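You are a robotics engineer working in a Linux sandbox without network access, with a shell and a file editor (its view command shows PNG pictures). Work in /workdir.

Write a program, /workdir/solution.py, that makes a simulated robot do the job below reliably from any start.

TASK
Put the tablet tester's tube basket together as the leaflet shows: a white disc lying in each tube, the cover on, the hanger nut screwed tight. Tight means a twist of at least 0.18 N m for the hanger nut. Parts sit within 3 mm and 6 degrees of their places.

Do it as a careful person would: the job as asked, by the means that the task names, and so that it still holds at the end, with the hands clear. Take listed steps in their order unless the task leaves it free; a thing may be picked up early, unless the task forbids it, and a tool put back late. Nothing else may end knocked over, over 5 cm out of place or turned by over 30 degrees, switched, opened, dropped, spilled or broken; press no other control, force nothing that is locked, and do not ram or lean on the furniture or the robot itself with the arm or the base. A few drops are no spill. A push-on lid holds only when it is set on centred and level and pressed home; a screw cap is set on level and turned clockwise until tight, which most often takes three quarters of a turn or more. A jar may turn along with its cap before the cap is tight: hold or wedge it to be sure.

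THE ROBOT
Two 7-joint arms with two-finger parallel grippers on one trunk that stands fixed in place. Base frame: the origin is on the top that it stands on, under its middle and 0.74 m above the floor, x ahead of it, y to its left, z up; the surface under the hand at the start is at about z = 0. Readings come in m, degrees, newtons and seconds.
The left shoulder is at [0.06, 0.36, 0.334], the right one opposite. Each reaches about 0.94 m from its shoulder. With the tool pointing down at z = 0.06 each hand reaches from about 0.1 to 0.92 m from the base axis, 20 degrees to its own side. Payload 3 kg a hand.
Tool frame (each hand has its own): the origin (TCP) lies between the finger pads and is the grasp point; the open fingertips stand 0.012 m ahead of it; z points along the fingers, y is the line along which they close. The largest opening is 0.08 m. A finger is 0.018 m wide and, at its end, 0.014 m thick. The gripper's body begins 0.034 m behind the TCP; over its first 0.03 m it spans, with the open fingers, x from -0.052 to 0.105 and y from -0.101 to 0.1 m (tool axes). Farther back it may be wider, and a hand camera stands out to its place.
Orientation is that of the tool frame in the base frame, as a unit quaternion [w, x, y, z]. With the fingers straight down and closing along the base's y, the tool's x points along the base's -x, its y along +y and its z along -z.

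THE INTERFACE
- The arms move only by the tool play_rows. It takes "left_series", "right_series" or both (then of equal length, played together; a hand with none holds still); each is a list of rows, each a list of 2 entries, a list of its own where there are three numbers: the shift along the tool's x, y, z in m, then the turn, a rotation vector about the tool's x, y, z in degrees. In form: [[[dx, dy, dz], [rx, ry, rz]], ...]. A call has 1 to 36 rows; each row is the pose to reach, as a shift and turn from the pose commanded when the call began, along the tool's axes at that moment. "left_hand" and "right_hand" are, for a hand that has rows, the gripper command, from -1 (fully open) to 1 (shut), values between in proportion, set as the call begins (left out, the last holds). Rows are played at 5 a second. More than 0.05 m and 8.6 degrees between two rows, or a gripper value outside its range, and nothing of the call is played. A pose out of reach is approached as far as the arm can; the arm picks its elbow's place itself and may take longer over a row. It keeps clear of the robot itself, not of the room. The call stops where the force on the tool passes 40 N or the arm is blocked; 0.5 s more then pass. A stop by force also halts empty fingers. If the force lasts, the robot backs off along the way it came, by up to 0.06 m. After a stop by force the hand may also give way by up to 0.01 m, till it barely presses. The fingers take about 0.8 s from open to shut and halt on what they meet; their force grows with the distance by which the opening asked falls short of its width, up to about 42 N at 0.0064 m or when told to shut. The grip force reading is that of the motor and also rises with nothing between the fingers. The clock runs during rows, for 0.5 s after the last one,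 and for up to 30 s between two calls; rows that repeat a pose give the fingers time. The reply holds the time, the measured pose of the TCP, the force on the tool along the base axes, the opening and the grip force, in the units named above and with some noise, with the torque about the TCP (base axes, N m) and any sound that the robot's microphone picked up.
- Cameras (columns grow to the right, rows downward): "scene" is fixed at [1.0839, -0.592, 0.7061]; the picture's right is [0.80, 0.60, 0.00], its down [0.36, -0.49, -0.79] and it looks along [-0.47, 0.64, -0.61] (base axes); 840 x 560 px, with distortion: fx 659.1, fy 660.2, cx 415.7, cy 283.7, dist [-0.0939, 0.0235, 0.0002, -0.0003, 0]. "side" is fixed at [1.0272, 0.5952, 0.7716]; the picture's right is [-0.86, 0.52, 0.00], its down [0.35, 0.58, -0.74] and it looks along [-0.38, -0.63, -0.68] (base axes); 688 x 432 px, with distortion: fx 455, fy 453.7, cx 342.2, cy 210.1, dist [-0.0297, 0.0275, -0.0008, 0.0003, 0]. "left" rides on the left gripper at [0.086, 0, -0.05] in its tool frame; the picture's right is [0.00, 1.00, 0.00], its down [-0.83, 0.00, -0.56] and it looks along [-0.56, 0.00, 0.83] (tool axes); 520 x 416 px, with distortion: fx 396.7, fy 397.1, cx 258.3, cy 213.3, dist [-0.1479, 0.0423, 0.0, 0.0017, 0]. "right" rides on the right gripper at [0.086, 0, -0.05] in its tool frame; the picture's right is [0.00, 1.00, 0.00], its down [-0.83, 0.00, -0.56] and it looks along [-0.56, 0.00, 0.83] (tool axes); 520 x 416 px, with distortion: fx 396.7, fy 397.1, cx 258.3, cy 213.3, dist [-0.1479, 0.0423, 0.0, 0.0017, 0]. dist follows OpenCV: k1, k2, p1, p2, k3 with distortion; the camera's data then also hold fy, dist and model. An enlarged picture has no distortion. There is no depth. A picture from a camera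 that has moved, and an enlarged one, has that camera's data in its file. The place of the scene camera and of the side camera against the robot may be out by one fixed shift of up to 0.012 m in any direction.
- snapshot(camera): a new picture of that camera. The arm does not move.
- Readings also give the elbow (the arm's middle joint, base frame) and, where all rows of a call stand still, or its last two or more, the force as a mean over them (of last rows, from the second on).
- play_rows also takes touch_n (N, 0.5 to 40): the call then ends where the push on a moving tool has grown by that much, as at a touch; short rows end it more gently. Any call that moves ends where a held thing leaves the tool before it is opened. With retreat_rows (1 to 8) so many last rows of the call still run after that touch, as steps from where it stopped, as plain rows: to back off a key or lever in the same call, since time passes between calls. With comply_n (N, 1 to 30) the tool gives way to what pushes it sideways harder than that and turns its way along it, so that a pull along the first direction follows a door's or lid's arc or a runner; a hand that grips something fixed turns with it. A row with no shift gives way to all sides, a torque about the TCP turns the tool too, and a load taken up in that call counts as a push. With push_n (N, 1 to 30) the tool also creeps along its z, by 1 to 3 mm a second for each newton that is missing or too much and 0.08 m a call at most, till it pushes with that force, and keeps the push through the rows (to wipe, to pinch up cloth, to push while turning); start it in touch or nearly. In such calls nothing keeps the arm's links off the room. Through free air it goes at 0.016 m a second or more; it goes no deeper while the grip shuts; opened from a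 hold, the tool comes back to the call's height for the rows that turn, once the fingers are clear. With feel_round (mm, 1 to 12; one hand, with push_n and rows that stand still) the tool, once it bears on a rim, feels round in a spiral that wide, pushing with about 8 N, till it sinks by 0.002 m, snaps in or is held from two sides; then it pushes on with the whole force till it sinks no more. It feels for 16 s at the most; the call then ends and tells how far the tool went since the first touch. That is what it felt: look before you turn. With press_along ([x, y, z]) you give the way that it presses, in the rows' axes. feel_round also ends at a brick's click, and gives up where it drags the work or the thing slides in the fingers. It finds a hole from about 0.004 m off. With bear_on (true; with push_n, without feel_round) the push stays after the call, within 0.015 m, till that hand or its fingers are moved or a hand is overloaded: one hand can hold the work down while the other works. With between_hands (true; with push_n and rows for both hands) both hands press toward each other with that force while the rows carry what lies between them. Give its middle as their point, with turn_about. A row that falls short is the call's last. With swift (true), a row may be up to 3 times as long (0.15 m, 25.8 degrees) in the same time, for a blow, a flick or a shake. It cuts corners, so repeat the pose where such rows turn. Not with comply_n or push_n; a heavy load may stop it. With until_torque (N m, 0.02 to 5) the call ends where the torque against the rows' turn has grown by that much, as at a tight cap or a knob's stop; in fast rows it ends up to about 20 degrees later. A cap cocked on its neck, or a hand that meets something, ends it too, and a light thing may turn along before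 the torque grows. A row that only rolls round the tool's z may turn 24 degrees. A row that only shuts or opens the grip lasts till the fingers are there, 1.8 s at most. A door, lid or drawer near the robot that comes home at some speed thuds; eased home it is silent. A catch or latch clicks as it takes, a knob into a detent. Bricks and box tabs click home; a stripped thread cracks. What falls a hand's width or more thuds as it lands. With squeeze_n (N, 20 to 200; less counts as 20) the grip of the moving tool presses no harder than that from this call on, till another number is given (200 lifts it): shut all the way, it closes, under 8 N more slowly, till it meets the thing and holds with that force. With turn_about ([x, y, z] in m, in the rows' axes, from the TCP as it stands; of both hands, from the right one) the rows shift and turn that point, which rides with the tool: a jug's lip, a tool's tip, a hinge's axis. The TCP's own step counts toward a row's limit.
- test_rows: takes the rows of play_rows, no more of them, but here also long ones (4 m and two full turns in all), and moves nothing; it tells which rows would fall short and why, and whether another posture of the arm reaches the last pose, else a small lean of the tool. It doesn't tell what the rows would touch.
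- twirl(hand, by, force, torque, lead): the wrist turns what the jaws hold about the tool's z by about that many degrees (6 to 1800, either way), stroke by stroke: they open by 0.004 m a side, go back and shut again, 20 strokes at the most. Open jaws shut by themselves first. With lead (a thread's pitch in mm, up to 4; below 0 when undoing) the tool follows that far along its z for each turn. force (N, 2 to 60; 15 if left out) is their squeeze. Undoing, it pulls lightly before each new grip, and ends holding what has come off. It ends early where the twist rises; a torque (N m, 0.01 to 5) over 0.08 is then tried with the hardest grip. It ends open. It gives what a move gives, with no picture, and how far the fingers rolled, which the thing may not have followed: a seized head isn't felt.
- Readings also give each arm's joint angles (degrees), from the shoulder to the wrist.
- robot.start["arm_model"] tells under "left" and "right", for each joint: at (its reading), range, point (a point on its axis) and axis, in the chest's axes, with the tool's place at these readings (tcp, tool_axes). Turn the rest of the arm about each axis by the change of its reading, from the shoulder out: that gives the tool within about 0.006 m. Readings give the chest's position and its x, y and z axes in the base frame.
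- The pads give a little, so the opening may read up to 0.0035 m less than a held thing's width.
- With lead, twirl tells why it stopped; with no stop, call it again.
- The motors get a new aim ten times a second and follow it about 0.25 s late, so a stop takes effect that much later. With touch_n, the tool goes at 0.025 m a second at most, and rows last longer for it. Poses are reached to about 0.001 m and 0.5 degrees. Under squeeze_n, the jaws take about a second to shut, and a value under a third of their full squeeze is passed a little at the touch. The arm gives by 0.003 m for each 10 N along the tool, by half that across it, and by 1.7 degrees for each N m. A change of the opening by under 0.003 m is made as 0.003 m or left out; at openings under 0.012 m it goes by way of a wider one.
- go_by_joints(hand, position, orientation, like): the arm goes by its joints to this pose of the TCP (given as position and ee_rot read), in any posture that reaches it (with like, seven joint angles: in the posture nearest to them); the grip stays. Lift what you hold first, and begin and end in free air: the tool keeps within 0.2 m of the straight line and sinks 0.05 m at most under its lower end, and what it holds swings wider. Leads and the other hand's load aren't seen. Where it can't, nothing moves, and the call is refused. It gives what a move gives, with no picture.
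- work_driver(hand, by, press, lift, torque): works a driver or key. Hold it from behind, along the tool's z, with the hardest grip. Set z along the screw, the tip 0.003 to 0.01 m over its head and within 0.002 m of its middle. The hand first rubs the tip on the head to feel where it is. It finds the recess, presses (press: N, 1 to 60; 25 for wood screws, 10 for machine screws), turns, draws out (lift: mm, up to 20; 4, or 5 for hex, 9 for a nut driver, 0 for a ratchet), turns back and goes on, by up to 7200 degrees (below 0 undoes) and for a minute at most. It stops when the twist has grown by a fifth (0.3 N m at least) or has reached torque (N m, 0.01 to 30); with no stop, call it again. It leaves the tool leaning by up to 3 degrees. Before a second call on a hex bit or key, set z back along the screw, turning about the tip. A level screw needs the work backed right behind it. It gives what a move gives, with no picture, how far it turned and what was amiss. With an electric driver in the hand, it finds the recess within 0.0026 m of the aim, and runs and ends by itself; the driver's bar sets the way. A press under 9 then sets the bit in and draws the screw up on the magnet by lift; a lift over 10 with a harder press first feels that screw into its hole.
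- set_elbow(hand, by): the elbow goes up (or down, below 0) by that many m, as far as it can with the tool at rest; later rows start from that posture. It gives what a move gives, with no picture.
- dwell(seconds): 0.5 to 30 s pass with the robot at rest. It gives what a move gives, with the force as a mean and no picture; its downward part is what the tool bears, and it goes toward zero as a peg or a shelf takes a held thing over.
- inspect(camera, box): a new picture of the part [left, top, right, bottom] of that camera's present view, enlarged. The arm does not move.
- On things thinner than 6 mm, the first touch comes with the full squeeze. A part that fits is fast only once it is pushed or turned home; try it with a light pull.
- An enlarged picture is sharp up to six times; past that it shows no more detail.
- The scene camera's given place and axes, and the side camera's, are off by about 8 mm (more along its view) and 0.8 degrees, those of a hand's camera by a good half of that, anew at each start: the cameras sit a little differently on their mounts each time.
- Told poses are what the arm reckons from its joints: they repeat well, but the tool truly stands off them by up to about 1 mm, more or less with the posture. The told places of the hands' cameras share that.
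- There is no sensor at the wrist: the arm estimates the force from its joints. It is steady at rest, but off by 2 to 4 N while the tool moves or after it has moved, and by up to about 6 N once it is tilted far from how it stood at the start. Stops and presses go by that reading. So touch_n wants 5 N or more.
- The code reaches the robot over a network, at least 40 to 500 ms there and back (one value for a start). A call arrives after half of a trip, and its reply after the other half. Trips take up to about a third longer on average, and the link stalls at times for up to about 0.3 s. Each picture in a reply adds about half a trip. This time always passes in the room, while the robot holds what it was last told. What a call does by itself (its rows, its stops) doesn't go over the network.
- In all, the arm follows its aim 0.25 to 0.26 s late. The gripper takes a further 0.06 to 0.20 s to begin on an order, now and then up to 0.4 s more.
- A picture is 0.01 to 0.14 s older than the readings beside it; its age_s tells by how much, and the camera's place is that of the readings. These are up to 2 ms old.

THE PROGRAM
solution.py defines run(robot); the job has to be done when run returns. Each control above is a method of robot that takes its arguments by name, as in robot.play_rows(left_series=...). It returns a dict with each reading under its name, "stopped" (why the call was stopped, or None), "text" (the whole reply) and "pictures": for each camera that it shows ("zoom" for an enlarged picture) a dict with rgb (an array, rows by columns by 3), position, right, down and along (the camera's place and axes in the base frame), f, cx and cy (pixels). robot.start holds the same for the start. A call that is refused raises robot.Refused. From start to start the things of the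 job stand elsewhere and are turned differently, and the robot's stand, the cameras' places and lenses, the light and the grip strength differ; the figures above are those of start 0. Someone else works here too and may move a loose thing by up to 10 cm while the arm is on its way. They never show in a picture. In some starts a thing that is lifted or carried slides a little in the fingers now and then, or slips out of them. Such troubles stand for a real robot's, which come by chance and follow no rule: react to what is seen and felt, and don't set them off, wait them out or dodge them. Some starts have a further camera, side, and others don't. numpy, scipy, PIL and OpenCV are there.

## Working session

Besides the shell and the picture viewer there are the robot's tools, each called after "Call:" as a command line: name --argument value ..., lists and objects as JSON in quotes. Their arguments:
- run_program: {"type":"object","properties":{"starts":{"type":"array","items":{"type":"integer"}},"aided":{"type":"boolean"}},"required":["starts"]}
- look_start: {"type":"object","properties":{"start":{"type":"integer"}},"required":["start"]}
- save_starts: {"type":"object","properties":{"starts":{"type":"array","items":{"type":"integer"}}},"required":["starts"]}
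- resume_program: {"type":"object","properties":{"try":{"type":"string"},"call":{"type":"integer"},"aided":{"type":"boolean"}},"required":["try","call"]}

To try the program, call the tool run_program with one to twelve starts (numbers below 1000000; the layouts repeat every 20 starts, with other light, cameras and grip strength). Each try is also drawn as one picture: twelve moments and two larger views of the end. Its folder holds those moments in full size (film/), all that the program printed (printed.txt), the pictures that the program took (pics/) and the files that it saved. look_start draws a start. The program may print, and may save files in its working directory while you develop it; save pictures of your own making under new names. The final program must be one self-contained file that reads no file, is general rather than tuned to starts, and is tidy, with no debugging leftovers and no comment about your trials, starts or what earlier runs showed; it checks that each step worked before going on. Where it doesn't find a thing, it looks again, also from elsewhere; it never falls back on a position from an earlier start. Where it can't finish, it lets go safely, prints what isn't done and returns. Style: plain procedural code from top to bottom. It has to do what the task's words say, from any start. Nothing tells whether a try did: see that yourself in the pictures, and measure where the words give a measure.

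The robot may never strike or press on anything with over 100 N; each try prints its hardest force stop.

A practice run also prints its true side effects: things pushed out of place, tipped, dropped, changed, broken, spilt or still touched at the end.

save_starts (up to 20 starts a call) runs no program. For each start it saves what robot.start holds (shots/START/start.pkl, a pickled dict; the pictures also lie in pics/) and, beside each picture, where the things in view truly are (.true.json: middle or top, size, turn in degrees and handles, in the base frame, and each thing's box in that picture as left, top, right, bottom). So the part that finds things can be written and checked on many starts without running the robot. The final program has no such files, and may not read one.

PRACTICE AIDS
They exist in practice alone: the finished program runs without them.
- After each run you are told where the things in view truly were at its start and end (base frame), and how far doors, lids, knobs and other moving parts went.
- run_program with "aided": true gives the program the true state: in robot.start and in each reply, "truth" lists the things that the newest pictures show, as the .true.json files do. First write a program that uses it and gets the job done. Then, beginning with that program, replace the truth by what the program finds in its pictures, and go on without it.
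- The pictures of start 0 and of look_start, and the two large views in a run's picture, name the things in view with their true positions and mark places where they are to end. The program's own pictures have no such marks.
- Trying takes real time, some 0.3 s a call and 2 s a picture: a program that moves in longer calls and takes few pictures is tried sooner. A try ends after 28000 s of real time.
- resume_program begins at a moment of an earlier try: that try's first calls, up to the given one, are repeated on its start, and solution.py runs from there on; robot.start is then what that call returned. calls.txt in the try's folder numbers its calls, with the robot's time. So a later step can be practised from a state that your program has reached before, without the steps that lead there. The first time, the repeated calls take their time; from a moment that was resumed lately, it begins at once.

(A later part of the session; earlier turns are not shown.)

```bash
cd /workdir && cat src/35_detect.py src/50_look.py
```

```text
# ---------------------------------------------------------------- finding things in the survey pictures

CELL = 1.5 * MM
PLAN_CORNER = np.array([0.15, -0.69])
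PLAN_SHAPE = (480, 920)  # rows run along x, columns along y


def plan_place(row, column):
    return np.stack([PLAN_CORNER[0] + CELL * row, PLAN_CORNER[1] + CELL * column, 0.0 * row], axis=-1)


def plan_cells(places):
    """Places in the base frame as (column, row) in the plan."""
    return (np.asarray(places)[..., 1::-1] - PLAN_CORNER[::-1]) / CELL


def table_colour(views):
    pixels = np.concatenate([view["rgb"][:300:3, ::3].reshape(-1, 3) for view in views]).astype(float)
    light = pixels.sum(axis=1)
    return np.median(pixels[light > np.percentile(light, 70)], axis=0)


def colour_layers(view):
    """How much each pixel looks like the mat or like each material, without the lens's distortion."""
    red, green, blue = cv2.split(cv2.GaussianBlur(colours_of(view), (0, 0), 0.8) + 0.01)
    light, reddish, bluish = (red + green + blue) / 3, np.log(red / green), np.log(blue / green)
    layers = dict(
        seen=np.ones_like(light), light=light + 3 * np.clip(bluish, -0.02, 0.05),
        green=(reddish < -0.25) & (bluish < 0.02) & (bluish > -0.2), blue=(bluish > 0.3) & (reddish < 0),
        brass=(bluish < -0.25) & (reddish > -0.3), dark=(light < 0.36) & (reddish > -0.25) & (np.abs(bluish) < 0.25),
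        glass=(bluish > 0.03) & (bluish < 0.25) & (reddish < -0.075) & (reddish > -0.3) & (light > 0.45),
        pale=(bluish > 0.015) & (bluish < 0.25) & (reddish > -0.11) & (light > 0.45))
    for side in (-1, 1):
        corners = [[x, side * (view["opening"] / 2 + y), z] for x in (-0.012, 0.012) for y in (-0.002, 0.025)
                   for z in (-0.03, 0.013)]
        pixels = project(view, carry(view["tool"], corners))[0].astype(np.int32)
        cv2.fillConvexPoly(layers["seen"], cv2.convexHull(pixels), 0)
    lens = np.array([[view["focal"][0], 0, view["centre"][0]], [0, view["focal"][1], view["centre"][1]], [0, 0, 1]])
    view["lens"] = cv2.getOptimalNewCameraMatrix(lens, view["dist"], light.shape[::-1], 1)[0]
    maps = cv2.initUndistortRectifyMap(lens, view["dist"], None, view["lens"], light.shape[::-1], cv2.CV_32FC1)
    view["layers"] = {name: cv2.remap((layer * layers["seen"]).astype(np.float32), *maps, cv2.INTER_LINEAR)
                      for name, layer in layers.items()}


def plan_of(views, name, *heights):
    """One colour layer of all views, laid onto level planes at these heights and averaged."""
    total, count = np.zeros(PLAN_SHAPE, np.float32), np.zeros(PLAN_SHAPE, np.float32)
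    for view in views:
        for z in heights:
            cell_to_base = np.array([[0, CELL, PLAN_CORNER[0]], [CELL, 0, PLAN_CORNER[1]], [0, 0, z], [0, 0, 1]])
            warp = view["lens"] @ (invert(camera_of(view)) @ cell_to_base)[:3]
            for sums, layer in ((total, name), (count, "seen")):
                sums += cv2.warpPerspective(view["layers"][layer], warp, PLAN_SHAPE[::-1],
                                            flags=cv2.INTER_LINEAR | cv2.WARP_INVERSE_MAP)
    return total / np.maximum(count, 0.5 * len(heights))


def ring_mean(plan, inner, outer):
    """The plan's mean over a ring round each cell; the radii are in mm."""
    steps = np.arange(-int(outer * MM / CELL), int(outer * MM / CELL) + 1) * CELL / MM
    radius = np.hypot(*np.meshgrid(steps, steps))
    kernel = ((radius >= inner) & (radius <= outer)).astype(np.float32)
    return cv2.filter2D(plan, -1, kernel / kernel.sum())


def peaks(score, least, apart, most):
    """The places of the best scores."""
    score, places = cv2.GaussianBlur(score.astype(np.float32), (0, 0), 1.0), []
    while len(places) < most and score.max() > least:
        row, column = np.unravel_index(score.argmax(), score.shape)
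        places.append(plan_place(row, column))
        cv2.circle(score, (int(column), int(row)), int(apart / CELL), 0.0, -1)
    return places


def find_mat(views):
    """The mat's pose (at the middle of its top) and half its size, the wooden rim included."""
    green = cv2.morphologyEx((plan_of(views, "green", MAT_TOP) > 0.5).astype(np.uint8), cv2.MORPH_OPEN, np.ones((5, 5)))
    outlines = cv2.findContours(green, cv2.RETR_EXTERNAL, cv2.CHAIN_APPROX_NONE)[0]
    if not outlines:
        raise Trouble("the mat is not in view")
    box = cv2.boxPoints(cv2.minAreaRect(max(outlines, key=cv2.contourArea)))
    corners = plan_place(box[:, 1], box[:, 0])
    sides = sorted([corners[1] - corners[0], corners[2] - corners[1]], key=norm)
    pose = frame(corners.mean(axis=0) + MAT_TOP * UP, turn(UP, wrap(bearing(sides[1]) - 90, 180)))
    return pose, np.array([norm(sides[0]), norm(sides[1])]) / 2 + 3.0 * MM


def beyond_mat(places):
    """How far outside the mat's edge places lie; below zero on the mat."""
    pose, half = S["mat"]
    return (np.abs(carry(invert(pose), places)[..., :2]) - half).max(axis=-1)


def ground(place):
    return MAT_TOP if beyond_mat(place) < 0 else 0.0


def find_table(views):
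    """Which cells of the plan are table top."""
    top = (plan_of(views, "light", 0.0) > 0.62) | (beyond_mat(plan_place(*np.indices(PLAN_SHAPE))) < 5 * MM)
    top = cv2.morphologyEx(top.astype(np.uint8), cv2.MORPH_OPEN, np.ones((25, 25)))
    outline_of_top = max(cv2.findContours(top, cv2.RETR_EXTERNAL, cv2.CHAIN_APPROX_NONE)[0], key=cv2.contourArea)
    return cv2.fillConvexPoly(np.zeros(PLAN_SHAPE, np.uint8), cv2.convexHull(outline_of_top), 1)


def find_leaflet(views):
    """The pose of the leaflet's board: at the middle of its lower edge, with x towards the mat."""
    light = plan_of(views, "light", 3 * MM)
    line = np.clip(cv2.GaussianBlur(light, (0, 0), 4.0) - cv2.GaussianBlur(light, (0, 0), 0.8), -0.08, 0.08)
    paper = plan_of(views, "pale", 10 * MM)
    xs, ys = np.arange(0.18, 0.48, CELL), np.arange(-0.4, 0.4, 4 * MM)
    length, best = int(LEAFLET[0] / (4 * MM)), (-1.0, None)
    for yaw in np.arange(-30.0, 30.1, 0.5):
        places = np.stack(np.broadcast_arrays(xs[:, None] - 0.33, ys[None, :], 0.0), axis=-1) @ turn(UP, yaw).T
        places[..., 0] += 0.33
        cells, back = plan_cells(places), plan_cells(places - 15 * MM * heading(yaw))
        front = plan_cells(places + 12 * MM * heading(yaw))
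        merit = (5 * sample(line, cells) + sample(paper, back) - sample(paper, front)) * (beyond_mat(places) > 0.02)
        merit = ndimage.uniform_filter1d(merit - 0.25, length, axis=1, mode="constant")
        if merit.max() > best[0]:
            best = (merit.max(), frame(places[np.unravel_index(merit.argmax(), merit.shape)], turn(UP, yaw)))
    return best[1]


def views_on(views, place, most=4):
    """The views that show a place best."""
    good = [view for view in views if in_picture(view, project(view, place)[0], 15)
            and not behind_fingers(view, place[None])[0]]
    return sorted(good, key=lambda view: angle_between(camera_of(view)[:3, 2], place - camera_of(view)[:3, 3]))[:most]


def middle_of(kind, pose):
    return carry(pose, [0.0, 0.0, 7 * MM if kind == "nut" else MODELS[kind]["height"] / 2])


def resting(kind, place, axis=UP, height=None):
    """The pose of a part whose middle is over the place, standing or lying on what is there."""
    back = middle_of(kind, np.eye(4))[2]
    if height is None:
        height = ground(place) + (back if axis[2] > 0.5 else MODELS[kind]["radius"])
    return frame(np.r_[place[:2], height] - back * axis, swing(UP, axis))


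def resting_poses(kind, place):
    """The ways in which a part may rest at a place: standing, lying or leaning on the mat's edge."""
    poses = [resting(kind, place)]
    if kind not in ("plate", "cover"):
        poses += [resting(kind, place, heading(yaw)) for yaw in range(0, 360 if kind == "nut" else 180, 30)]
    if kind in ("disc", "plate", "cover") and abs(beyond_mat(place)) < MODELS[kind]["radius"]:
        outward = unit([beyond_mat(place + MM * axis) - beyond_mat(place - MM * axis) for axis in np.eye(3)])
        lean, height = {"disc": (42.0, 10 * MM), "plate": (10.0, 18 * MM), "cover": (11.0, 15 * MM)}[kind]
        poses.append(resting(kind, place, turn(np.cross(UP, outward), lean) @ UP, height))
    return poses


def spins_of(pose, views):
    """The pose of the base or the plate, turned so that its six holes match the picture, in both ways that can be."""
    spins = np.arange(0.0, 60.0, 2.0)
    spots = (RING[:, None] + 9 * MM * heading(45.0 * np.arange(8))).reshape(-1, 3) + 7 * MM * UP
    blue = np.zeros(len(spins))
    for view in views:
        colours = colours_of(view)
        pixels = project(view, carry(pose, [spots @ turn(UP, spin).T for spin in spins]))[0]
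        blue += sample(colours[..., 2] - colours[..., 1], pixels).mean(axis=1)
    return [pose @ frame([0, 0, 0], turn(UP, spins[blue.argmin()] + more)) for more in (0.0, 60.0)]


def best_fit(model, poses, views, reach, prior, finest=0.9 * MM):
    return max((fit(model, pose, views, reach, prior, finest=finest) for pose in poses), key=lambda found: found[1])


def nut_poses(views, place):
    """How the nut may rest, from its brass outline: the body is the thickest part and the ring the farthest."""
    column, row = np.round(plan_cells(place)).astype(int)
    near = np.hypot(*(np.indices(PLAN_SHAPE) - np.array([row, column])[:, None, None])) < 48 * MM / CELL
    brass = near & (plan_of(views, "brass", ground(place) + 12 * MM) > 0.4) & (np.abs(beyond_mat(
        plan_place(*np.indices(PLAN_SHAPE)))) > 4 * MM)
    spots = plan_place(*np.nonzero(brass)) - place
    far = spots[np.linalg.norm(spots, axis=1) > 17 * MM]
    return [resting("nut", place)] + ([resting("nut", place, unit(far.mean(axis=0)))] if len(far) else [])


def guesses(views, kind, free):
    """For each likely place of a kind of part, the poses that it may have there."""
    if kind in ("base", "plate"):
        blue = plan_of(views, "blue", 17 * MM)
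        score = ring_mean(blue, 0, 46) - ring_mean(blue, 50, 58)
        for place in peaks(score * free, 0.15, 0.07, 3):
            poses = resting_poses(kind, place) if kind == "plate" else [resting(kind, place)]
            yield [spun for pose in poses for spun in spins_of(pose, views_on(views, place))]
    elif kind == "cover":
        pale = plan_of(views, "pale", 10 * MM)
        for place in peaks((ring_mean(pale, 0, 44) - ring_mean(pale, 47, 54)) * free, 0.25, 0.06, 3):
            yield resting_poses(kind, place)
    elif kind == "nut":
        for place in peaks(ring_mean(plan_of(views, "brass", 19 * MM), 0, 10) * free, 0.4, 0.05, 2):
            yield nut_poses(views, place)
    elif kind == "tube":
        glass = plan_of(views, "glass", 0.025, 0.04, 0.055, 0.07)
        for place in peaks(ring_mean(glass, 0, 12) * free, 0.3, 0.022, 14):
            yield [resting(kind, place)]
        glass = plan_of(views, "glass", 0.016)
        for place in peaks(ring_mean(glass, 0, 38) * (ring_mean(glass, 0, 10) > 0.55) * free, 0.2, 0.04, 8):
            circle = heading(np.arange(0.0, 180.0, 5.0))
            lengthwise = place + circle[:, None] * np.linspace(-0.036, 0.036, 19)[:, None]
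            match = sample(ring_mean(glass, 0, 9), plan_cells(lengthwise)).mean(axis=1)
            yield [resting(kind, place, circle[match.argmax()])]
    elif kind == "spacer":
        top = MAT_TOP + 36 * MM
        light = plan_of(views, "light", top)
        score = (ring_mean(light, 4, 7.5) - ring_mean(light, 0, 3)) * ring_mean(plan_of(views, "pale", top), 4, 7.5)
        for place in peaks(score * free, 0.04, 0.02, 4):
            yield [resting(kind, place)]
    else:
        light = np.where(beyond_mat(plan_place(*np.indices(PLAN_SHAPE))) < 0, plan_of(views, "light", 17 * MM),
                         plan_of(views, "light", 11 * MM))
        bumps = cv2.morphologyEx(light, cv2.MORPH_TOPHAT, np.ones((19, 19)))
        for place in peaks((ring_mean(bumps, 0, 8) - ring_mean(bumps, 14, 20)) * free, 0.05, 0.02, 12):
            yield resting_poses(kind, place)


def footprint(kind, pose, margin):
    """The cells of the plan that a part covers."""
    model = MODELS[kind]
    ends = plan_cells(carry(pose, [[0, 0, 0], [0, 0, model["height"]]])).round().astype(int)
    return cv2.line(np.zeros(PLAN_SHAPE, np.uint8), *map(tuple, ends), 1, int(2 * (model["radius"] + margin) / CELL))


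def find_parts(views, kind, count, free):
    """The parts of a kind that the pictures bear out best. Their cells are taken off the free ones."""
    found = []
    for poses in guesses(views, kind, free):
        near = views_on(views, middle_of(kind, poses[0]))
        if near:
            pose, support = best_fit(MODELS[kind], poses, near, 4 * MM, stiffness(6 * MM, 1.5 * MM, 3.0, 10.0))
            found.append(dict(kind=kind, pose=pose, support=support))
    S.setdefault("dev found", {})[kind] = found  # dev
    parts = []
    for part in sorted(found, key=lambda part: -part["support"]):
        column, row = plan_cells(middle_of(kind, part["pose"])).round().astype(int)
        if len(parts) < count and part["support"] > 0.3 and free[row, column]:
            parts.append(part)
            free &= footprint(kind, part["pose"], 3 * MM) == 0
    return parts


def find_furniture(views):
    """The mat, its pegs, the table and the leaflet."""
    S["mat"] = find_mat(views)
    S["table"], S["leaflet"] = find_table(views), find_leaflet(views)
    dark = plan_of(views, "dark", 17 * MM)
    on_mat = beyond_mat(plan_place(*np.indices(PLAN_SHAPE))) < -0.01
    S["pegs"] = peaks(ring_mean(dark, 0, 8) * on_mat, 0.3, 0.03, 8)


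def open_table():
    """The cells of the plan where a part may lie."""
    behind = carry(invert(S["leaflet"]), plan_place(*np.indices(PLAN_SHAPE)))
    leaflet = (behind[..., 0] < 5 * MM) & (np.abs(behind[..., 1]) < LEAFLET[0] / 2 + 0.01 - 0.4 * behind[..., 0])
    return (S["table"] > 0) & ~leaflet


# ---------------------------------------------------------------- looking

def tool_of(hand, picture):
    """The tool's pose when a picture was taken; the camera's axes are told more finely than the tool's."""
    return make_view(hand, picture, None, 0.0)["told"] @ invert(S["mount"][hand])


def snapshot(hand):
    picture = S["robot"].snapshot(camera=hand)["pictures"][hand]
    S["tool"][hand] = tool_of(hand, picture)
    return keep(make_view(hand, picture, S["tool"][hand], opening_of(hand)))


def look_at(hand, points, margin=8 * MM):
    """An enlarged picture that takes in these points."""
    whole = dict(S["whole view"][hand], told=S["tool"][hand] @ S["mount"][hand])
    size = np.array(whole["rgb"].shape[1::-1], float)
    pixels, depth = project(whole, np.reshape(points, (-1, 3)))
    pad = (margin * whole["focal"][0] / depth)[:, None]
    low, high = np.clip((pixels - pad).min(axis=0), 0, size), np.clip((pixels + pad).max(axis=0), 0, size)
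    half = size / 2 * np.clip(((high - low) / size).max(), 0.17, 1.0)
    middle = np.clip((low + high) / 2, half, size - half)
    reply = S["robot"].inspect(camera=hand, box=[int(edge) for edge in np.r_[middle - half, middle + half]])
    picture = reply["pictures"]["zoom"]
    S["tool"][hand] = tool_of(hand, picture)
    return keep(make_view(hand, picture, S["tool"][hand], opening_of(hand)))


def viewpoint(hand, place, yaw, pitch, distance, ahead=0.0):
    """The tool pose that has the place at a distance from the camera, so many degrees above the picture's middle."""
    camera = frame([0, 0, 0], posture(yaw, pitch)) @ S["mount"][hand]
    sight = turn(camera[:3, 0], ahead) @ camera[:3, 2]
    return frame(place - distance * sight - camera[:3, 3], posture(yaw, pitch))


def clear_view(hand, tool, place, but=None):
    """Whether the hand can be at this pose and see the place from there."""
    eye = (tool @ S["mount"][hand])[:3, 3]
    sight = np.linspace(place + 0.025 * unit(eye - place), eye, 24)
    return (min(hand_room(tool, opening_of(hand), obstacles())) > 0.02 and arm_fits(hand, tool)
            and room_at(sight, obstacles(but, basket=but is not None), floor=False).min() > 8 * MM)


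def views_round(hand, place, points, count, but=None, distance=0.24):
    """Enlarged pictures of the points from as many sides, well apart."""
    views, sights = [], []
    for _ in range(count):
        options = []
        for yaw in range(-180, 180, 20):
            for pitch in (0.0, 15.0, 30.0):
                tool = lifted(hand, viewpoint(hand, place, yaw, pitch, distance, 4.0), TRAVEL)
                sight = (tool @ S["mount"][hand])[:3, 3] - place
                apart = min([angle_between(sight, other) for other in sights] + [38.0])
                effort = abs(angles_of(hand, tool)[0] - angles_of(hand, S["tool"][hand])[0])
                options.append((effort / 12 + pitch / 5 - apart, tool, sight))
        options.sort(key=lambda option: option[0])
        tool, sight = next(((tool, sight) for _, tool, sight in options if clear_view(hand, tool, place, but)), (None, None))
        if tool is None:
            raise Trouble(f"the {hand} hand finds nowhere to look from")
        travel(hand, tool)
        views.append(look_at(hand, points))
        sights.append(sight)
    return views


def survey_views(shift):
    """Pictures of the whole table from above, by each hand on its own side."""
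    views = []
    for hand in sorted(HANDS, key=lambda hand: S["tool"][hand][1, 3] * SIDE[hand]):
        for x, y, pitch in ((0.43, 0.07, 34), (0.43, 0.23, 34), (0.43, 0.39, 34), (0.63, 0.39, 20), (0.62, 0.23, 20), (0.60, 0.07, 18)):
            eye = np.array([x + shift[0], (y + shift[1]) * SIDE[hand], 0.42])
            tool = frame(eye - posture(0.0, pitch) @ S["mount"][hand][:3, 3], posture(0.0, pitch))
            travel(hand, tool, **{hand + "_hand": -1.0})
            views.append(snapshot(hand))
    return views


def calibrate(hand):
    """Learn how the hand's camera sits on its mount, from views of the base."""
    points = carry(S["basket"], np.r_[56 * MM * heading(45.0 * np.arange(8)), [0.115 * UP]])
    middle = carry(S["basket"], 0.03 * UP)
    views = views_round(hand, middle, points, 4, distance=0.27)
    for yaw, pitch in ((0.0, 30.0), (0.0, 15.0)):
        tool = viewpoint(hand, middle, yaw, pitch, 0.38, -6.0)
        if clear_view(hand, tool, middle):
            travel(hand, tool)
            views.append(look_at(hand, points))
            break
    results, before = [], S["mount error"][hand]
    for spin in (0.0, 60.0):
        pose = resting("base", S["basket"][:3, 3]) @ frame([0, 0, 0], turn(UP, bearing(S["basket"][:3, 0]) + spin))
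        S["mount error"][hand] = before
        pose, support, _ = fit_mount(MODELS["base"], pose, views, 5 * MM, stiffness(0.02, 0.003, 0.15, 3.0))
        results.append((support, pose, S["mount error"][hand]))
    support, pose, error = max(results, key=lambda result: result[0])
    log("calibrate", hand, [r[0] for r in results], pose[:3, 3] * 1e3, bearing(pose[:3, 0]), difference(error, np.eye(4)) * [1e3, 1e3, 1e3, 57.3, 57.3, 57.3])  # dev
    S["mount error"][hand] = before
    if support < 0.65:
        raise Trouble("the base is not where it was seen")
    S["basket"], S["mount error"][hand] = pose, error
    S["calibrated"].add(hand)
```

```bash
cd /workdir && cat src/40_arm.py src/90_run.py src/dev_tail.py build.py dv.py
```

```text
# ---------------------------------------------------------------- the arms: reach, room and moves

TIP = 12.0 * MM          # how far the fingertips stand ahead of the TCP
TRAVEL = 0.145           # what travels at this height clears everything on the mat
FINGERS_DOWN = np.diag([-1.0, 1.0, -1.0])


def posture(yaw, pitch=0.0, roll=0.0):
    """The tool's orientation. A pitch above zero leans it so that the camera is on the upper side."""
    return Rotation.from_euler("ZYX", [yaw, pitch, roll], degrees=True).as_matrix() @ FINGERS_DOWN


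def azimuth(hand, place):
    return bearing(place - S["arm"][hand]["point"][0])


def angles_of(hand, tool):
    """Yaw, pitch and roll of a tool pose, with the yaw counted the way that the wrist can turn."""
    yaw, pitch, roll = Rotation.from_matrix(tool[:3, :3] @ FINGERS_DOWN).as_euler("ZYX", degrees=True)
    middle = azimuth(hand, tool[:3, 3]) - 45.0 * SIDE[hand]
    return np.array([middle + wrap(yaw - middle), pitch, roll])


def arm_chain(hand, joints):
    """The tool's pose, and a point on each joint's axis with that axis, at these joint angles."""
    arm, moved, points, axes = S["arm"][hand], np.eye(4), [], []
    for point, axis, angle in zip(arm["point"], arm["axis"], np.radians(joints - arm["at"])):
        points.append(carry(moved, point))
        axes.append(moved[:3, :3] @ axis)
        step = cv2.Rodrigues(axis * angle)[0]
        moved = moved @ frame(point - step @ point, step)
    return moved @ arm["tool"], np.array(points), np.array(axes)


def solve_arm(hand, tool):
    """Joint angles and joint places for a tool pose, or None where the arm would come near a limit."""
    swivel = -SIDE[hand] * azimuth(hand, tool[:3, 3])
    joints = np.array([swivel, 15.0, 0.0, 105.0, 0.0, 65.0, swivel + SIDE[hand] * angles_of(hand, tool)[0]])
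    for _ in range(25):
        reached, points, axes = arm_chain(hand, joints)
        miss = np.r_[tool[:3, 3] - reached[:3, 3], 0.3 * cv2.Rodrigues(tool[:3, :3] @ reached[:3, :3].T)[0].ravel()]
        if norm(miss) < 1.0 * MM:
            low, high = [-120, -60, -90, 34, -100, 15, -195], [120, 85, 90, 160, 100, 160, 105]
            return (joints, points) if np.all((joints > low) & (joints < high)) else None
        change = np.c_[np.cross(axes, reached[:3, 3] - points), 0.3 * axes].T * [1, 1, 0.3, 1, 1, 1, 1]
        step = np.degrees(change.T @ np.linalg.solve(change @ change.T + 2e-4 * np.eye(6), miss))
        joints = joints + step * [1, 1, 0.3, 1, 1, 1, 1] * min(1.0, 25.0 / np.abs(step).max())
    return None


def block(xs, ys, zs, spacing):
    """Points on the faces of a box, all given in mm."""
    lines = [np.linspace(a, b, int(np.ceil((b - a) / spacing)) + 1) for a, b in (xs, ys, zs)]
    points = np.stack(np.meshgrid(*lines), axis=-1).reshape(-1, 3)
    return points[((points == points.min(axis=0)) | (points == points.max(axis=0))).any(axis=1)] * MM


PAD = block((-9, 9), (0, 14), (-6, 12), 3.6)
FINGER = np.concatenate([block((-10, 10), (0, 14 + 0.65 * min(17, -6 - z)), (z, z), 5) for z in (-12, -18, -24, -30)])
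PALM = np.concatenate(
    [block((-19, 19), (-101, 101), (-50, -34), 9), block((-31, 31), (-101, 101), (-105, -58), 13),
     block((-52, -28), (-18, 18), (-86, -49), 9), block((30, 85), (-12, 12), (-90, -72), 12),
     block((-13, 13), (-16, 16), (-13, 13), 9) @ turn([0, 1, 0], -34.0).T + np.array([96.5, 0, -67]) * MM]
    + [50 * MM * heading(20.0 * np.arange(18)) - z * UP for z in np.arange(0.11, 0.27, 0.02)])


def hand_points(opening):
    """Points on the hand in its tool frame, and the gap that each is to keep from other things."""
    finger = np.concatenate([PAD, FINGER]) + [0.0, opening / 2, 0.0]
    gaps = np.r_[np.full(len(PAD), 0.8 * MM), np.full(len(FINGER), 2.0 * MM)]
    return np.concatenate([finger, finger * [1, -1, 1], PALM]), np.r_[gaps, gaps, np.full(len(PALM), 5.0 * MM)]


def part_points(kind):
    """Points on a part's surface, in its own frame."""
    radius, height = MODELS[kind]["radius"], MODELS[kind]["height"]
    rims = {"nut": [(radius, 0.0), (radius, 14 * MM), (9 * MM, 35 * MM), (2 * MM, height)],
            "plate": [(radius, 0.0), (radius, 6 * MM), (11 * MM, height)],
            "cover": [(radius, 0.0), (9 * MM, height)]}.get(kind, [(radius, z) for z in np.linspace(0, height, 5)])
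    return np.concatenate([r * heading(15.0 * np.arange(24)) + z * UP for r, z in rims])


def bulk_of(kind):
    """Cylinders (radius, foot, top) that enclose a part."""
    radius, height = MODELS[kind]["radius"], MODELS[kind]["height"]
    return {"plate": [(radius, 0.0, 6 * MM), (11 * MM, 0.0, height)], "cover": [(radius, 0.0, 2 * MM), (9 * MM, 0.0, height)],
            "nut": [(radius, 0.0, 14 * MM), (9.5 * MM, 0.0, height)]}.get(kind, [(radius, 0.0, height)])


def obstacles(but=None, basket=True):
    """The cylinders (pose, radius, foot, top) to keep clear of: pegs, loose parts and the basket."""
    found = [(frame(peg), 10 * MM, 0.0, MAT_TOP + 11 * MM) for peg in S["pegs"]]
    found += [(part["pose"], *size) for part in S["parts"] if part is not but for size in bulk_of(part["kind"])]
    if basket and "basket" in S:
        kinds = [kind for kind, _ in S["fitted"]]
        top = 100 * MM if "cover" in kinds else 85 * MM if "tube" in kinds else 70 * MM
        found += [(S["basket"], 48 * MM, 0.0, top), (S["basket"], 12 * MM, 0.0, 143 * MM if "nut" in kinds else 109 * MM)]
    return found


def outside(*excess):
    """The distance from a solid, given how far points lie beyond each of its bounds."""
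    excess = np.stack(excess)
    return np.linalg.norm(np.maximum(excess, 0.0), axis=0) + np.minimum(excess.max(axis=0), 0.0)


def room_at(points, cylinders, floor=True):
    """How far each point is from the table, the mat, the leaflet and the cylinders."""
    width, height, lean = LEAFLET
    board = carry(invert(S["leaflet"] @ frame([0, 0, 0], turn([0, 1, 0], -lean))), points)
    room = outside(board[:, 0] - 2 * MM, np.abs(board[:, 1]) - width / 2 - 5 * MM, board[:, 2] - height - 15 * MM)
    if floor:
        room = np.minimum(np.minimum(room, points[:, 2]), outside(beyond_mat(points), points[:, 2] - MAT_TOP))
    low, high = points.min(axis=0) - 0.13, points.max(axis=0) + 0.13
    for pose, radius, foot, top in cylinders:
        if np.all((pose[:3, 3] > low) & (pose[:3, 3] < high)):
            local = (points - pose[:3, 3]) @ pose[:3, :3]
            height = np.abs(local[:, 2] - (foot + top) / 2) - (top - foot) / 2
            room = np.minimum(room, outside(np.hypot(local[:, 0], local[:, 1]) - radius, height))
    return room


def hand_room(tool, opening, cylinders):
    """The room that the pads have to spare, and the room that the rest of the hand has."""
    points, gaps = hand_points(opening)
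    spare = room_at(carry(tool, points), cylinders) - gaps
    return float(spare[gaps < MM].min()), float(spare[gaps > MM].min())


def arm_fits(hand, tool):
    """Whether the arm reaches a tool pose, with its wrist and forearm clear of the things on the table."""
    solved = solve_arm(hand, tool)
    if solved is None:
        return False
    elbow, wrist = solved[1][3], solved[1][4]
    links = np.concatenate([np.linspace(elbow, wrist, 8), np.linspace(wrist, carry(tool, -0.207 * UP), 3)])
    return room_at(links, obstacles()).min() > 0.085


def path_between(hand, start, end, pace=1.0):
    """Poses along the straight way between two tool poses, easing in and out; pace 1 is the arm's usual speed."""
    a, b = angles_of(hand, start), angles_of(hand, end)
    count = int(max(1, np.ceil(max(norm(end[:3, 3] - start[:3, 3]) / 0.032, norm(b - a) / 6.0) / pace)))
    shares = np.linspace(0.0, 1.0, count + 1)[1:]
    shares = 0.45 * shares + 0.55 * shares ** 2 * (3 - 2 * shares)
    return [frame(start[:3, 3] + s * (end[:3, 3] - start[:3, 3]), posture(*(a + s * (b - a)))) for s in shares]


def note(reading):
    """Keep a reply's readings."""
    S["now"] = reading
    for hand in HANDS:
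        w, x, y, z = reading[hand + "_ee_rot"]
        S["tool"][hand] = frame(reading[hand + "_position"], Rotation.from_quat([x, y, z, w]).as_matrix())
    return reading


def opening_of(hand):
    return float(S["now"][hand + "_grip_width"])


def play(hand, poses, **options):
    """Play tool poses as rows. Gives the reason for a stop, or None."""
    while poses:
        count = len(poses) if len(poses) <= 36 else 28
        steps = [invert(S["tool"][hand]) @ pose for pose in poses[:count]]
        rows = [[step[:3, 3].tolist(), Rotation.from_matrix(step[:3, :3]).as_rotvec(degrees=True).tolist()]
                for step in steps]
        if note(S["robot"].play_rows(**{hand + "_series": rows}, **options))["stopped"]:
            log("stopped", hand, S["now"]["stopped"], S["now"][hand + "_ft_force"])  # dev
            return S["now"]["stopped"]
        log_arrival(hand, poses[count - 1], steps[-1])  # dev
        poses = poses[count:]
    return None


def move(hand, *tools, pace=1.0, **options):
    """Go through these tool poses in straight lines, and come to rest at the last."""
    poses, start = [], S["tool"][hand]
    for tool in tools:
        poses += path_between(hand, start, tool, pace) + [tool]
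        start = tool
    stopped = play(hand, poses, **options)
    miss = difference(S["tool"][hand], tools[-1])
    if stopped or norm(miss[:3]) > 6 * MM or norm(miss[3:]) > 0.05:
        raise Trouble(f"the {hand} arm did not arrive ({stopped or 'it fell short'})")


def settle(hand, tool):
    """Go to a tool pose nearby, as exactly as the arm can."""
    for _ in range(3):
        miss = difference(S["tool"][hand], tool)
        if norm(miss[:3]) < 0.2 * MM and norm(miss[3:]) < np.radians(0.2):
            break
        move(hand, tool, pace=0.5)


def set_fingers(hand, opening, **options):
    command = float(np.clip(1.0 - opening / 0.04, -1.0, 1.0))
    play(hand, [S["tool"][hand]] * 2, **{hand + "_hand": command}, **options)


def moving_points(hand):
    """Points on the hand and on what it holds, in its tool frame."""
    points = hand_points(opening_of(hand))[0][::3]
    held = S["held"][hand]
    return points if held is None else np.concatenate([points, carry(held["in hand"], part_points(held["kind"]))])


def lifted(hand, tool, height):
    """The tool pose, raised until nothing of the hand or its load is lower than the height."""
    return shifted(tool, max(0.0, height - carry(tool, moving_points(hand))[:, 2].min()) * UP)


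def route(hand, end):
    """Waypoints to a tool pose that lead up, across in free air and down, or None."""
    start, points = S["tool"][hand], moving_points(hand)
    for height, via_x in ((TRAVEL, None), (TRAVEL + 0.02, 0.53), (TRAVEL + 0.06, None), (0.24, 0.53), (0.32, 0.56)):
        up, over = lifted(hand, start, height), lifted(hand, end, height)
        ways = [up, over]
        if via_x:
            yaw, y = (angles_of(hand, up)[0] + angles_of(hand, over)[0]) / 2, (up[1, 3] + over[1, 3]) / 2
            ways.insert(1, lifted(hand, frame([via_x, y, 0.0], posture(yaw)), height))
        across = [pose for a, b in zip(ways, ways[1:]) for pose in path_between(hand, a, b)]
        if (all(room_at(carry(pose, points), obstacles()).min() > 12 * MM for pose in across)
                and all(arm_fits(hand, pose) for pose in across[::-2])):
            ways = [start] + ways + [end]
            return [b for a, b in zip(ways, ways[1:]) if norm(difference(a, b)) > 1e-4] or [end]
    return None


def park(hand):
    """Take a hand out to its own side, clear of the work."""
    if S["tool"][hand][1, 3] * SIDE[hand] < 0.56 or S["tool"][hand][2, 3] < 0.28:
        travel(hand, frame([0.40, 0.60 * SIDE[hand], 0.32], posture(0.0)), alone=False)


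def travel(hand, end, alone=True, **options):
    """Go to a tool pose by way of free air, with the other hand out of the way."""
    if alone:
        park(HANDS[hand == "left"])
    ways = route(hand, end)
    if ways is None:
        raise Trouble(f"the {hand} arm has no clear way")
    move(hand, *ways, pace=1.0 if S["held"][hand] is None else 0.8, **options)


def begin(robot):
    """Take in what the robot tells at the start."""
    start = robot.start
    S.clear()
    S.update(robot=robot, tool={}, arm={}, mount={}, white={}, pegs=[], parts=[], fitted=[], calibrated=set(),
             held=dict.fromkeys(HANDS), mat=(frame([0.58, 0.0, MAT_TOP]), np.array([0.2, 0.5])),
             leaflet=frame([0.38, 0.0, 0.0]))
    S["mount error"], S["whole view"] = {hand: np.eye(4) for hand in HANDS}, {}
    note(start)
    chest = frame(start["chest position"], np.transpose(start["chest axes"]))
    for hand in HANDS:
        model = start["arm_model"][hand]
        tool = chest @ frame(model["tcp"], Rotation.from_matrix(np.transpose(model["tool_axes"])).as_matrix())
        S["arm"][hand] = dict(at=np.array(model["at"]), point=carry(chest, model["point"]), tool=tool,
                              axis=unit(model["axis"]) @ chest[:3, :3].T)
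        S["tool"][hand][:3, :3] = tool[:3, :3]
        S["whole view"][hand] = make_view(hand, start["pictures"][hand], S["tool"][hand], opening_of(hand))
        S["mount"][hand] = invert(S["tool"][hand]) @ S["whole view"][hand]["told"]


def survey():
    views = survey_views([0.0, 0.0])
    for hand in HANDS:
        S["white"][hand] = table_colour([view for view in views if view["hand"] == hand])
    for view in views:
        colour_layers(view)
    find_furniture(views)
    S["basket"] = find_parts(views, "base", 1, open_table())[0]["pose"]
    for hand in sorted(HANDS, key=lambda hand: S["tool"][hand][1, 3] * SIDE[hand]):
        calibrate(hand)
    find_furniture(views)
    free = open_table() & (footprint("base", S["basket"], 3 * MM) == 0)
    S["parts"] = [part for kind in ("plate", "cover", "nut", "tube", "spacer", "disc")
                  for part in find_parts(views, kind, WANTED[kind], free)]
    for part in S["parts"]:  # dev
        log("found", part["kind"], part["support"], part["pose"][:3, 3] * 1e3, tilt_of(part["pose"]), against(part["kind"], part["pose"]))  # dev


def run(robot):
    begin(robot)
    survey()
    for kind, number in STEPS[:-1]:
        part = max((part for part in S["parts"] if part["kind"] == kind), key=lambda part: part["support"])
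        hand = fetch(part)
        put_in(hand, kind, number)
        check_seat(hand, kind, number)
        S["fitted"].append((kind, number))
    hand = fetch(next(part for part in S["parts"] if part["kind"] == "nut"))
    aim(hand, "nut", 0)


# ---- development aids
import pickle, traceback, time
LOG = open("log.txt", "w")
VIEWS = []
def _fmt(a):
    if isinstance(a, (float, np.floating)): return "%.2f" % a
    if isinstance(a, (np.ndarray, list, tuple)): return "[" + " ".join(_fmt(x) for x in a) + "]"
    return str(a)
def log(*a):
    LOG.write("%6.1f c%d v%d " % (S["now"]["t"], S.get("calls", 0), len(VIEWS) - 1) + " ".join(_fmt(x) for x in a) + "\n"); LOG.flush()
def log_arrival(hand, pose, step):
    d = difference(S["tool"][hand], pose)
    if DEV_ARRIVAL: log("  arr", hand, step[:3, 3] * 1e3, "miss", d * [1e3, 1e3, 1e3, 57.3, 57.3, 57.3], "q", np.round(S["now"][hand + "_joint angles"]).astype(int), "ik", (lambda s: None if s is None else np.round(s[0]).astype(int))(solve_arm(hand, pose)))
def keep(view):
    d = {k: v for k, v in view.items() if k != "rgb"}
    d["png"] = cv2.imencode(".png", view["rgb"])[1].tobytes(); d["truth"] = S.get("dev truth"); d["t"] = S["now"]["t"]; d["fits"] = []; d["call"] = S.get("calls", 0)
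    view["number"] = len(VIEWS); VIEWS.append(d)
    return view
def against(kind, pose):
    """offset of the nearest true part from an estimate, mm"""
    T = [t for t in (S.get("dev truth") or []) if t["name"].endswith(kind)]
    if not T: return ""
    m = carry(pose, [0, 0, MODELS[kind]["height"] / 2]); t = min(T, key=lambda t: norm(m - t["centre"]))
    return "true-est " + _fmt((t["centre"] - m) * 1e3) + " true tilt %s" % t["tilt"]
_fit = fit
def fit(model, pose, views, reach, prior, screens=(), finest=0.35 * MM):
    out = _fit(model, pose, views, reach, prior, screens, finest)
    name = next((k for k, m in MODELS.items() if m is model), model)
    if "layers" not in views[0]:
        for v in views:
            if "number" in v: VIEWS[v["number"]]["fits"].append(dict(model=name, start=pose, pose=out[0], support=out[1], reach=reach, prior=prior, screens=list(screens), finest=finest, views=[w["number"] for w in views]))
    return out
class _Counting:
    def __init__(self, robot): self._r = robot; self.start = robot.start; self.Refused = robot.Refused
    def __getattr__(self, name):
        f = getattr(self._r, name)
        def call(**k):
            r = f(**k); S["calls"] = S.get("calls", 0) + 1
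            if r.get("truth") is not None: S["dev truth"] = r["truth"]
            if name not in ("snapshot", "inspect"):
                extra = [l for l in r["text"].split("\n") if not l.startswith(("t:", "left_", "right_", "chest", "left joints allow", "right joints allow"))]
                if extra: log("   reply", name, " / ".join(extra)[:400])
            return r
        return call
_run = run
def run(robot):
    t0 = time.process_time()
    try: _run(_Counting(robot))
    except Exception: print(traceback.format_exc()[-250:]); log(traceback.format_exc())
    finally:
        log("cpu", time.process_time() - t0)
        pickle.dump(dict(views=VIEWS, truth=robot.start.get("truth"), state={k: v for k, v in S.items() if k not in ("robot", "now", "dev found", "survey")}), open("data.pkl", "wb"))
DEV_ARRIVAL = False
"""python3 build.py [final]: joins src/NN_*.py into solution.py"""
import glob,re,sys
src=''.join(open(f).read() for f in sorted(glob.glob('src/[0-9]*.py')))
if 'final' in sys.argv:
    src=''.join(l for l in src.splitlines(True) if not l.rstrip().endswith('# dev'))
    src=re.sub(r'return keep\((.*)\)\n',r'return \1\n',src)
else:
    src+=open('src/dev_tail.py').read()
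    for f in sys.argv[1:]: src+='\n'+open(f).read()
compile(src,'solution.py','exec'); open('solution.py','w').write(src); print(len(src.splitlines()),'lines')
"""dev helpers: D=rundata('006_start25') -> views with rgb, state loaded into S"""
from vis import *
import sys
globals().update(lib())
G['log']=lambda *a: None
def rundata(name):
    d=pickle.load(open(f'runs/{name}/data.pkl','rb'))
    for i,v in enumerate(d['views']): v['rgb']=cv2.imdecode(np.frombuffer(v['png'],np.uint8),1); v['number']=i
    S.clear(); S.update(d['state']); return d['views'],d['truth']
def model_of(f): return MODELS[f['model']] if isinstance(f['model'],str) else f['model']
def shown(v,scale=1,last=True):
    im=cv2.resize(v['rgb'][...,::-1].copy(),None,fx=scale,fy=scale,interpolation=cv2.INTER_CUBIC); best={}
    for f in v['fits']:
        k=f['model'] if isinstance(f['model'],str) else 'basket'
        if k not in best or last or f['support']>best[k]['support']: best[k]=f
    for (k,f),c in zip(best.items(),((0,0,255),(0,255,0),(255,0,255),(0,255,255))):
        p,t,n=edges_in_view(model_of(f),f['pose'],v,0.002,f['screens'])
        for u in project(v,carry(f['pose'],p))[0]: cv2.circle(im,tuple(int(round(a)) for a in (u+0.5)*scale-0.5),1,c,-1)
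    cv2.putText(im,'v%d '%v['number']+' '.join('%s %.2f'%(k,f['support']) for k,f in best.items()),(3,14),0,0.5,(0,255,255),1)
    return im
if __name__=='__main__':
    V,T=rundata(sys.argv[1]); ids=[int(a) for a in sys.argv[2:] if a.lstrip('-').isdigit()]
    raw='raw' in sys.argv
    mont([V[i]['rgb'][...,::-1].copy() if raw else shown(V[i],last='best' not in sys.argv) for i in ids],'v/a.png',min(len(ids),3 if len(ids)!=4 else 2) if 'small' not in sys.argv else 4,520 if 'small' not in sys.argv else 340)
```

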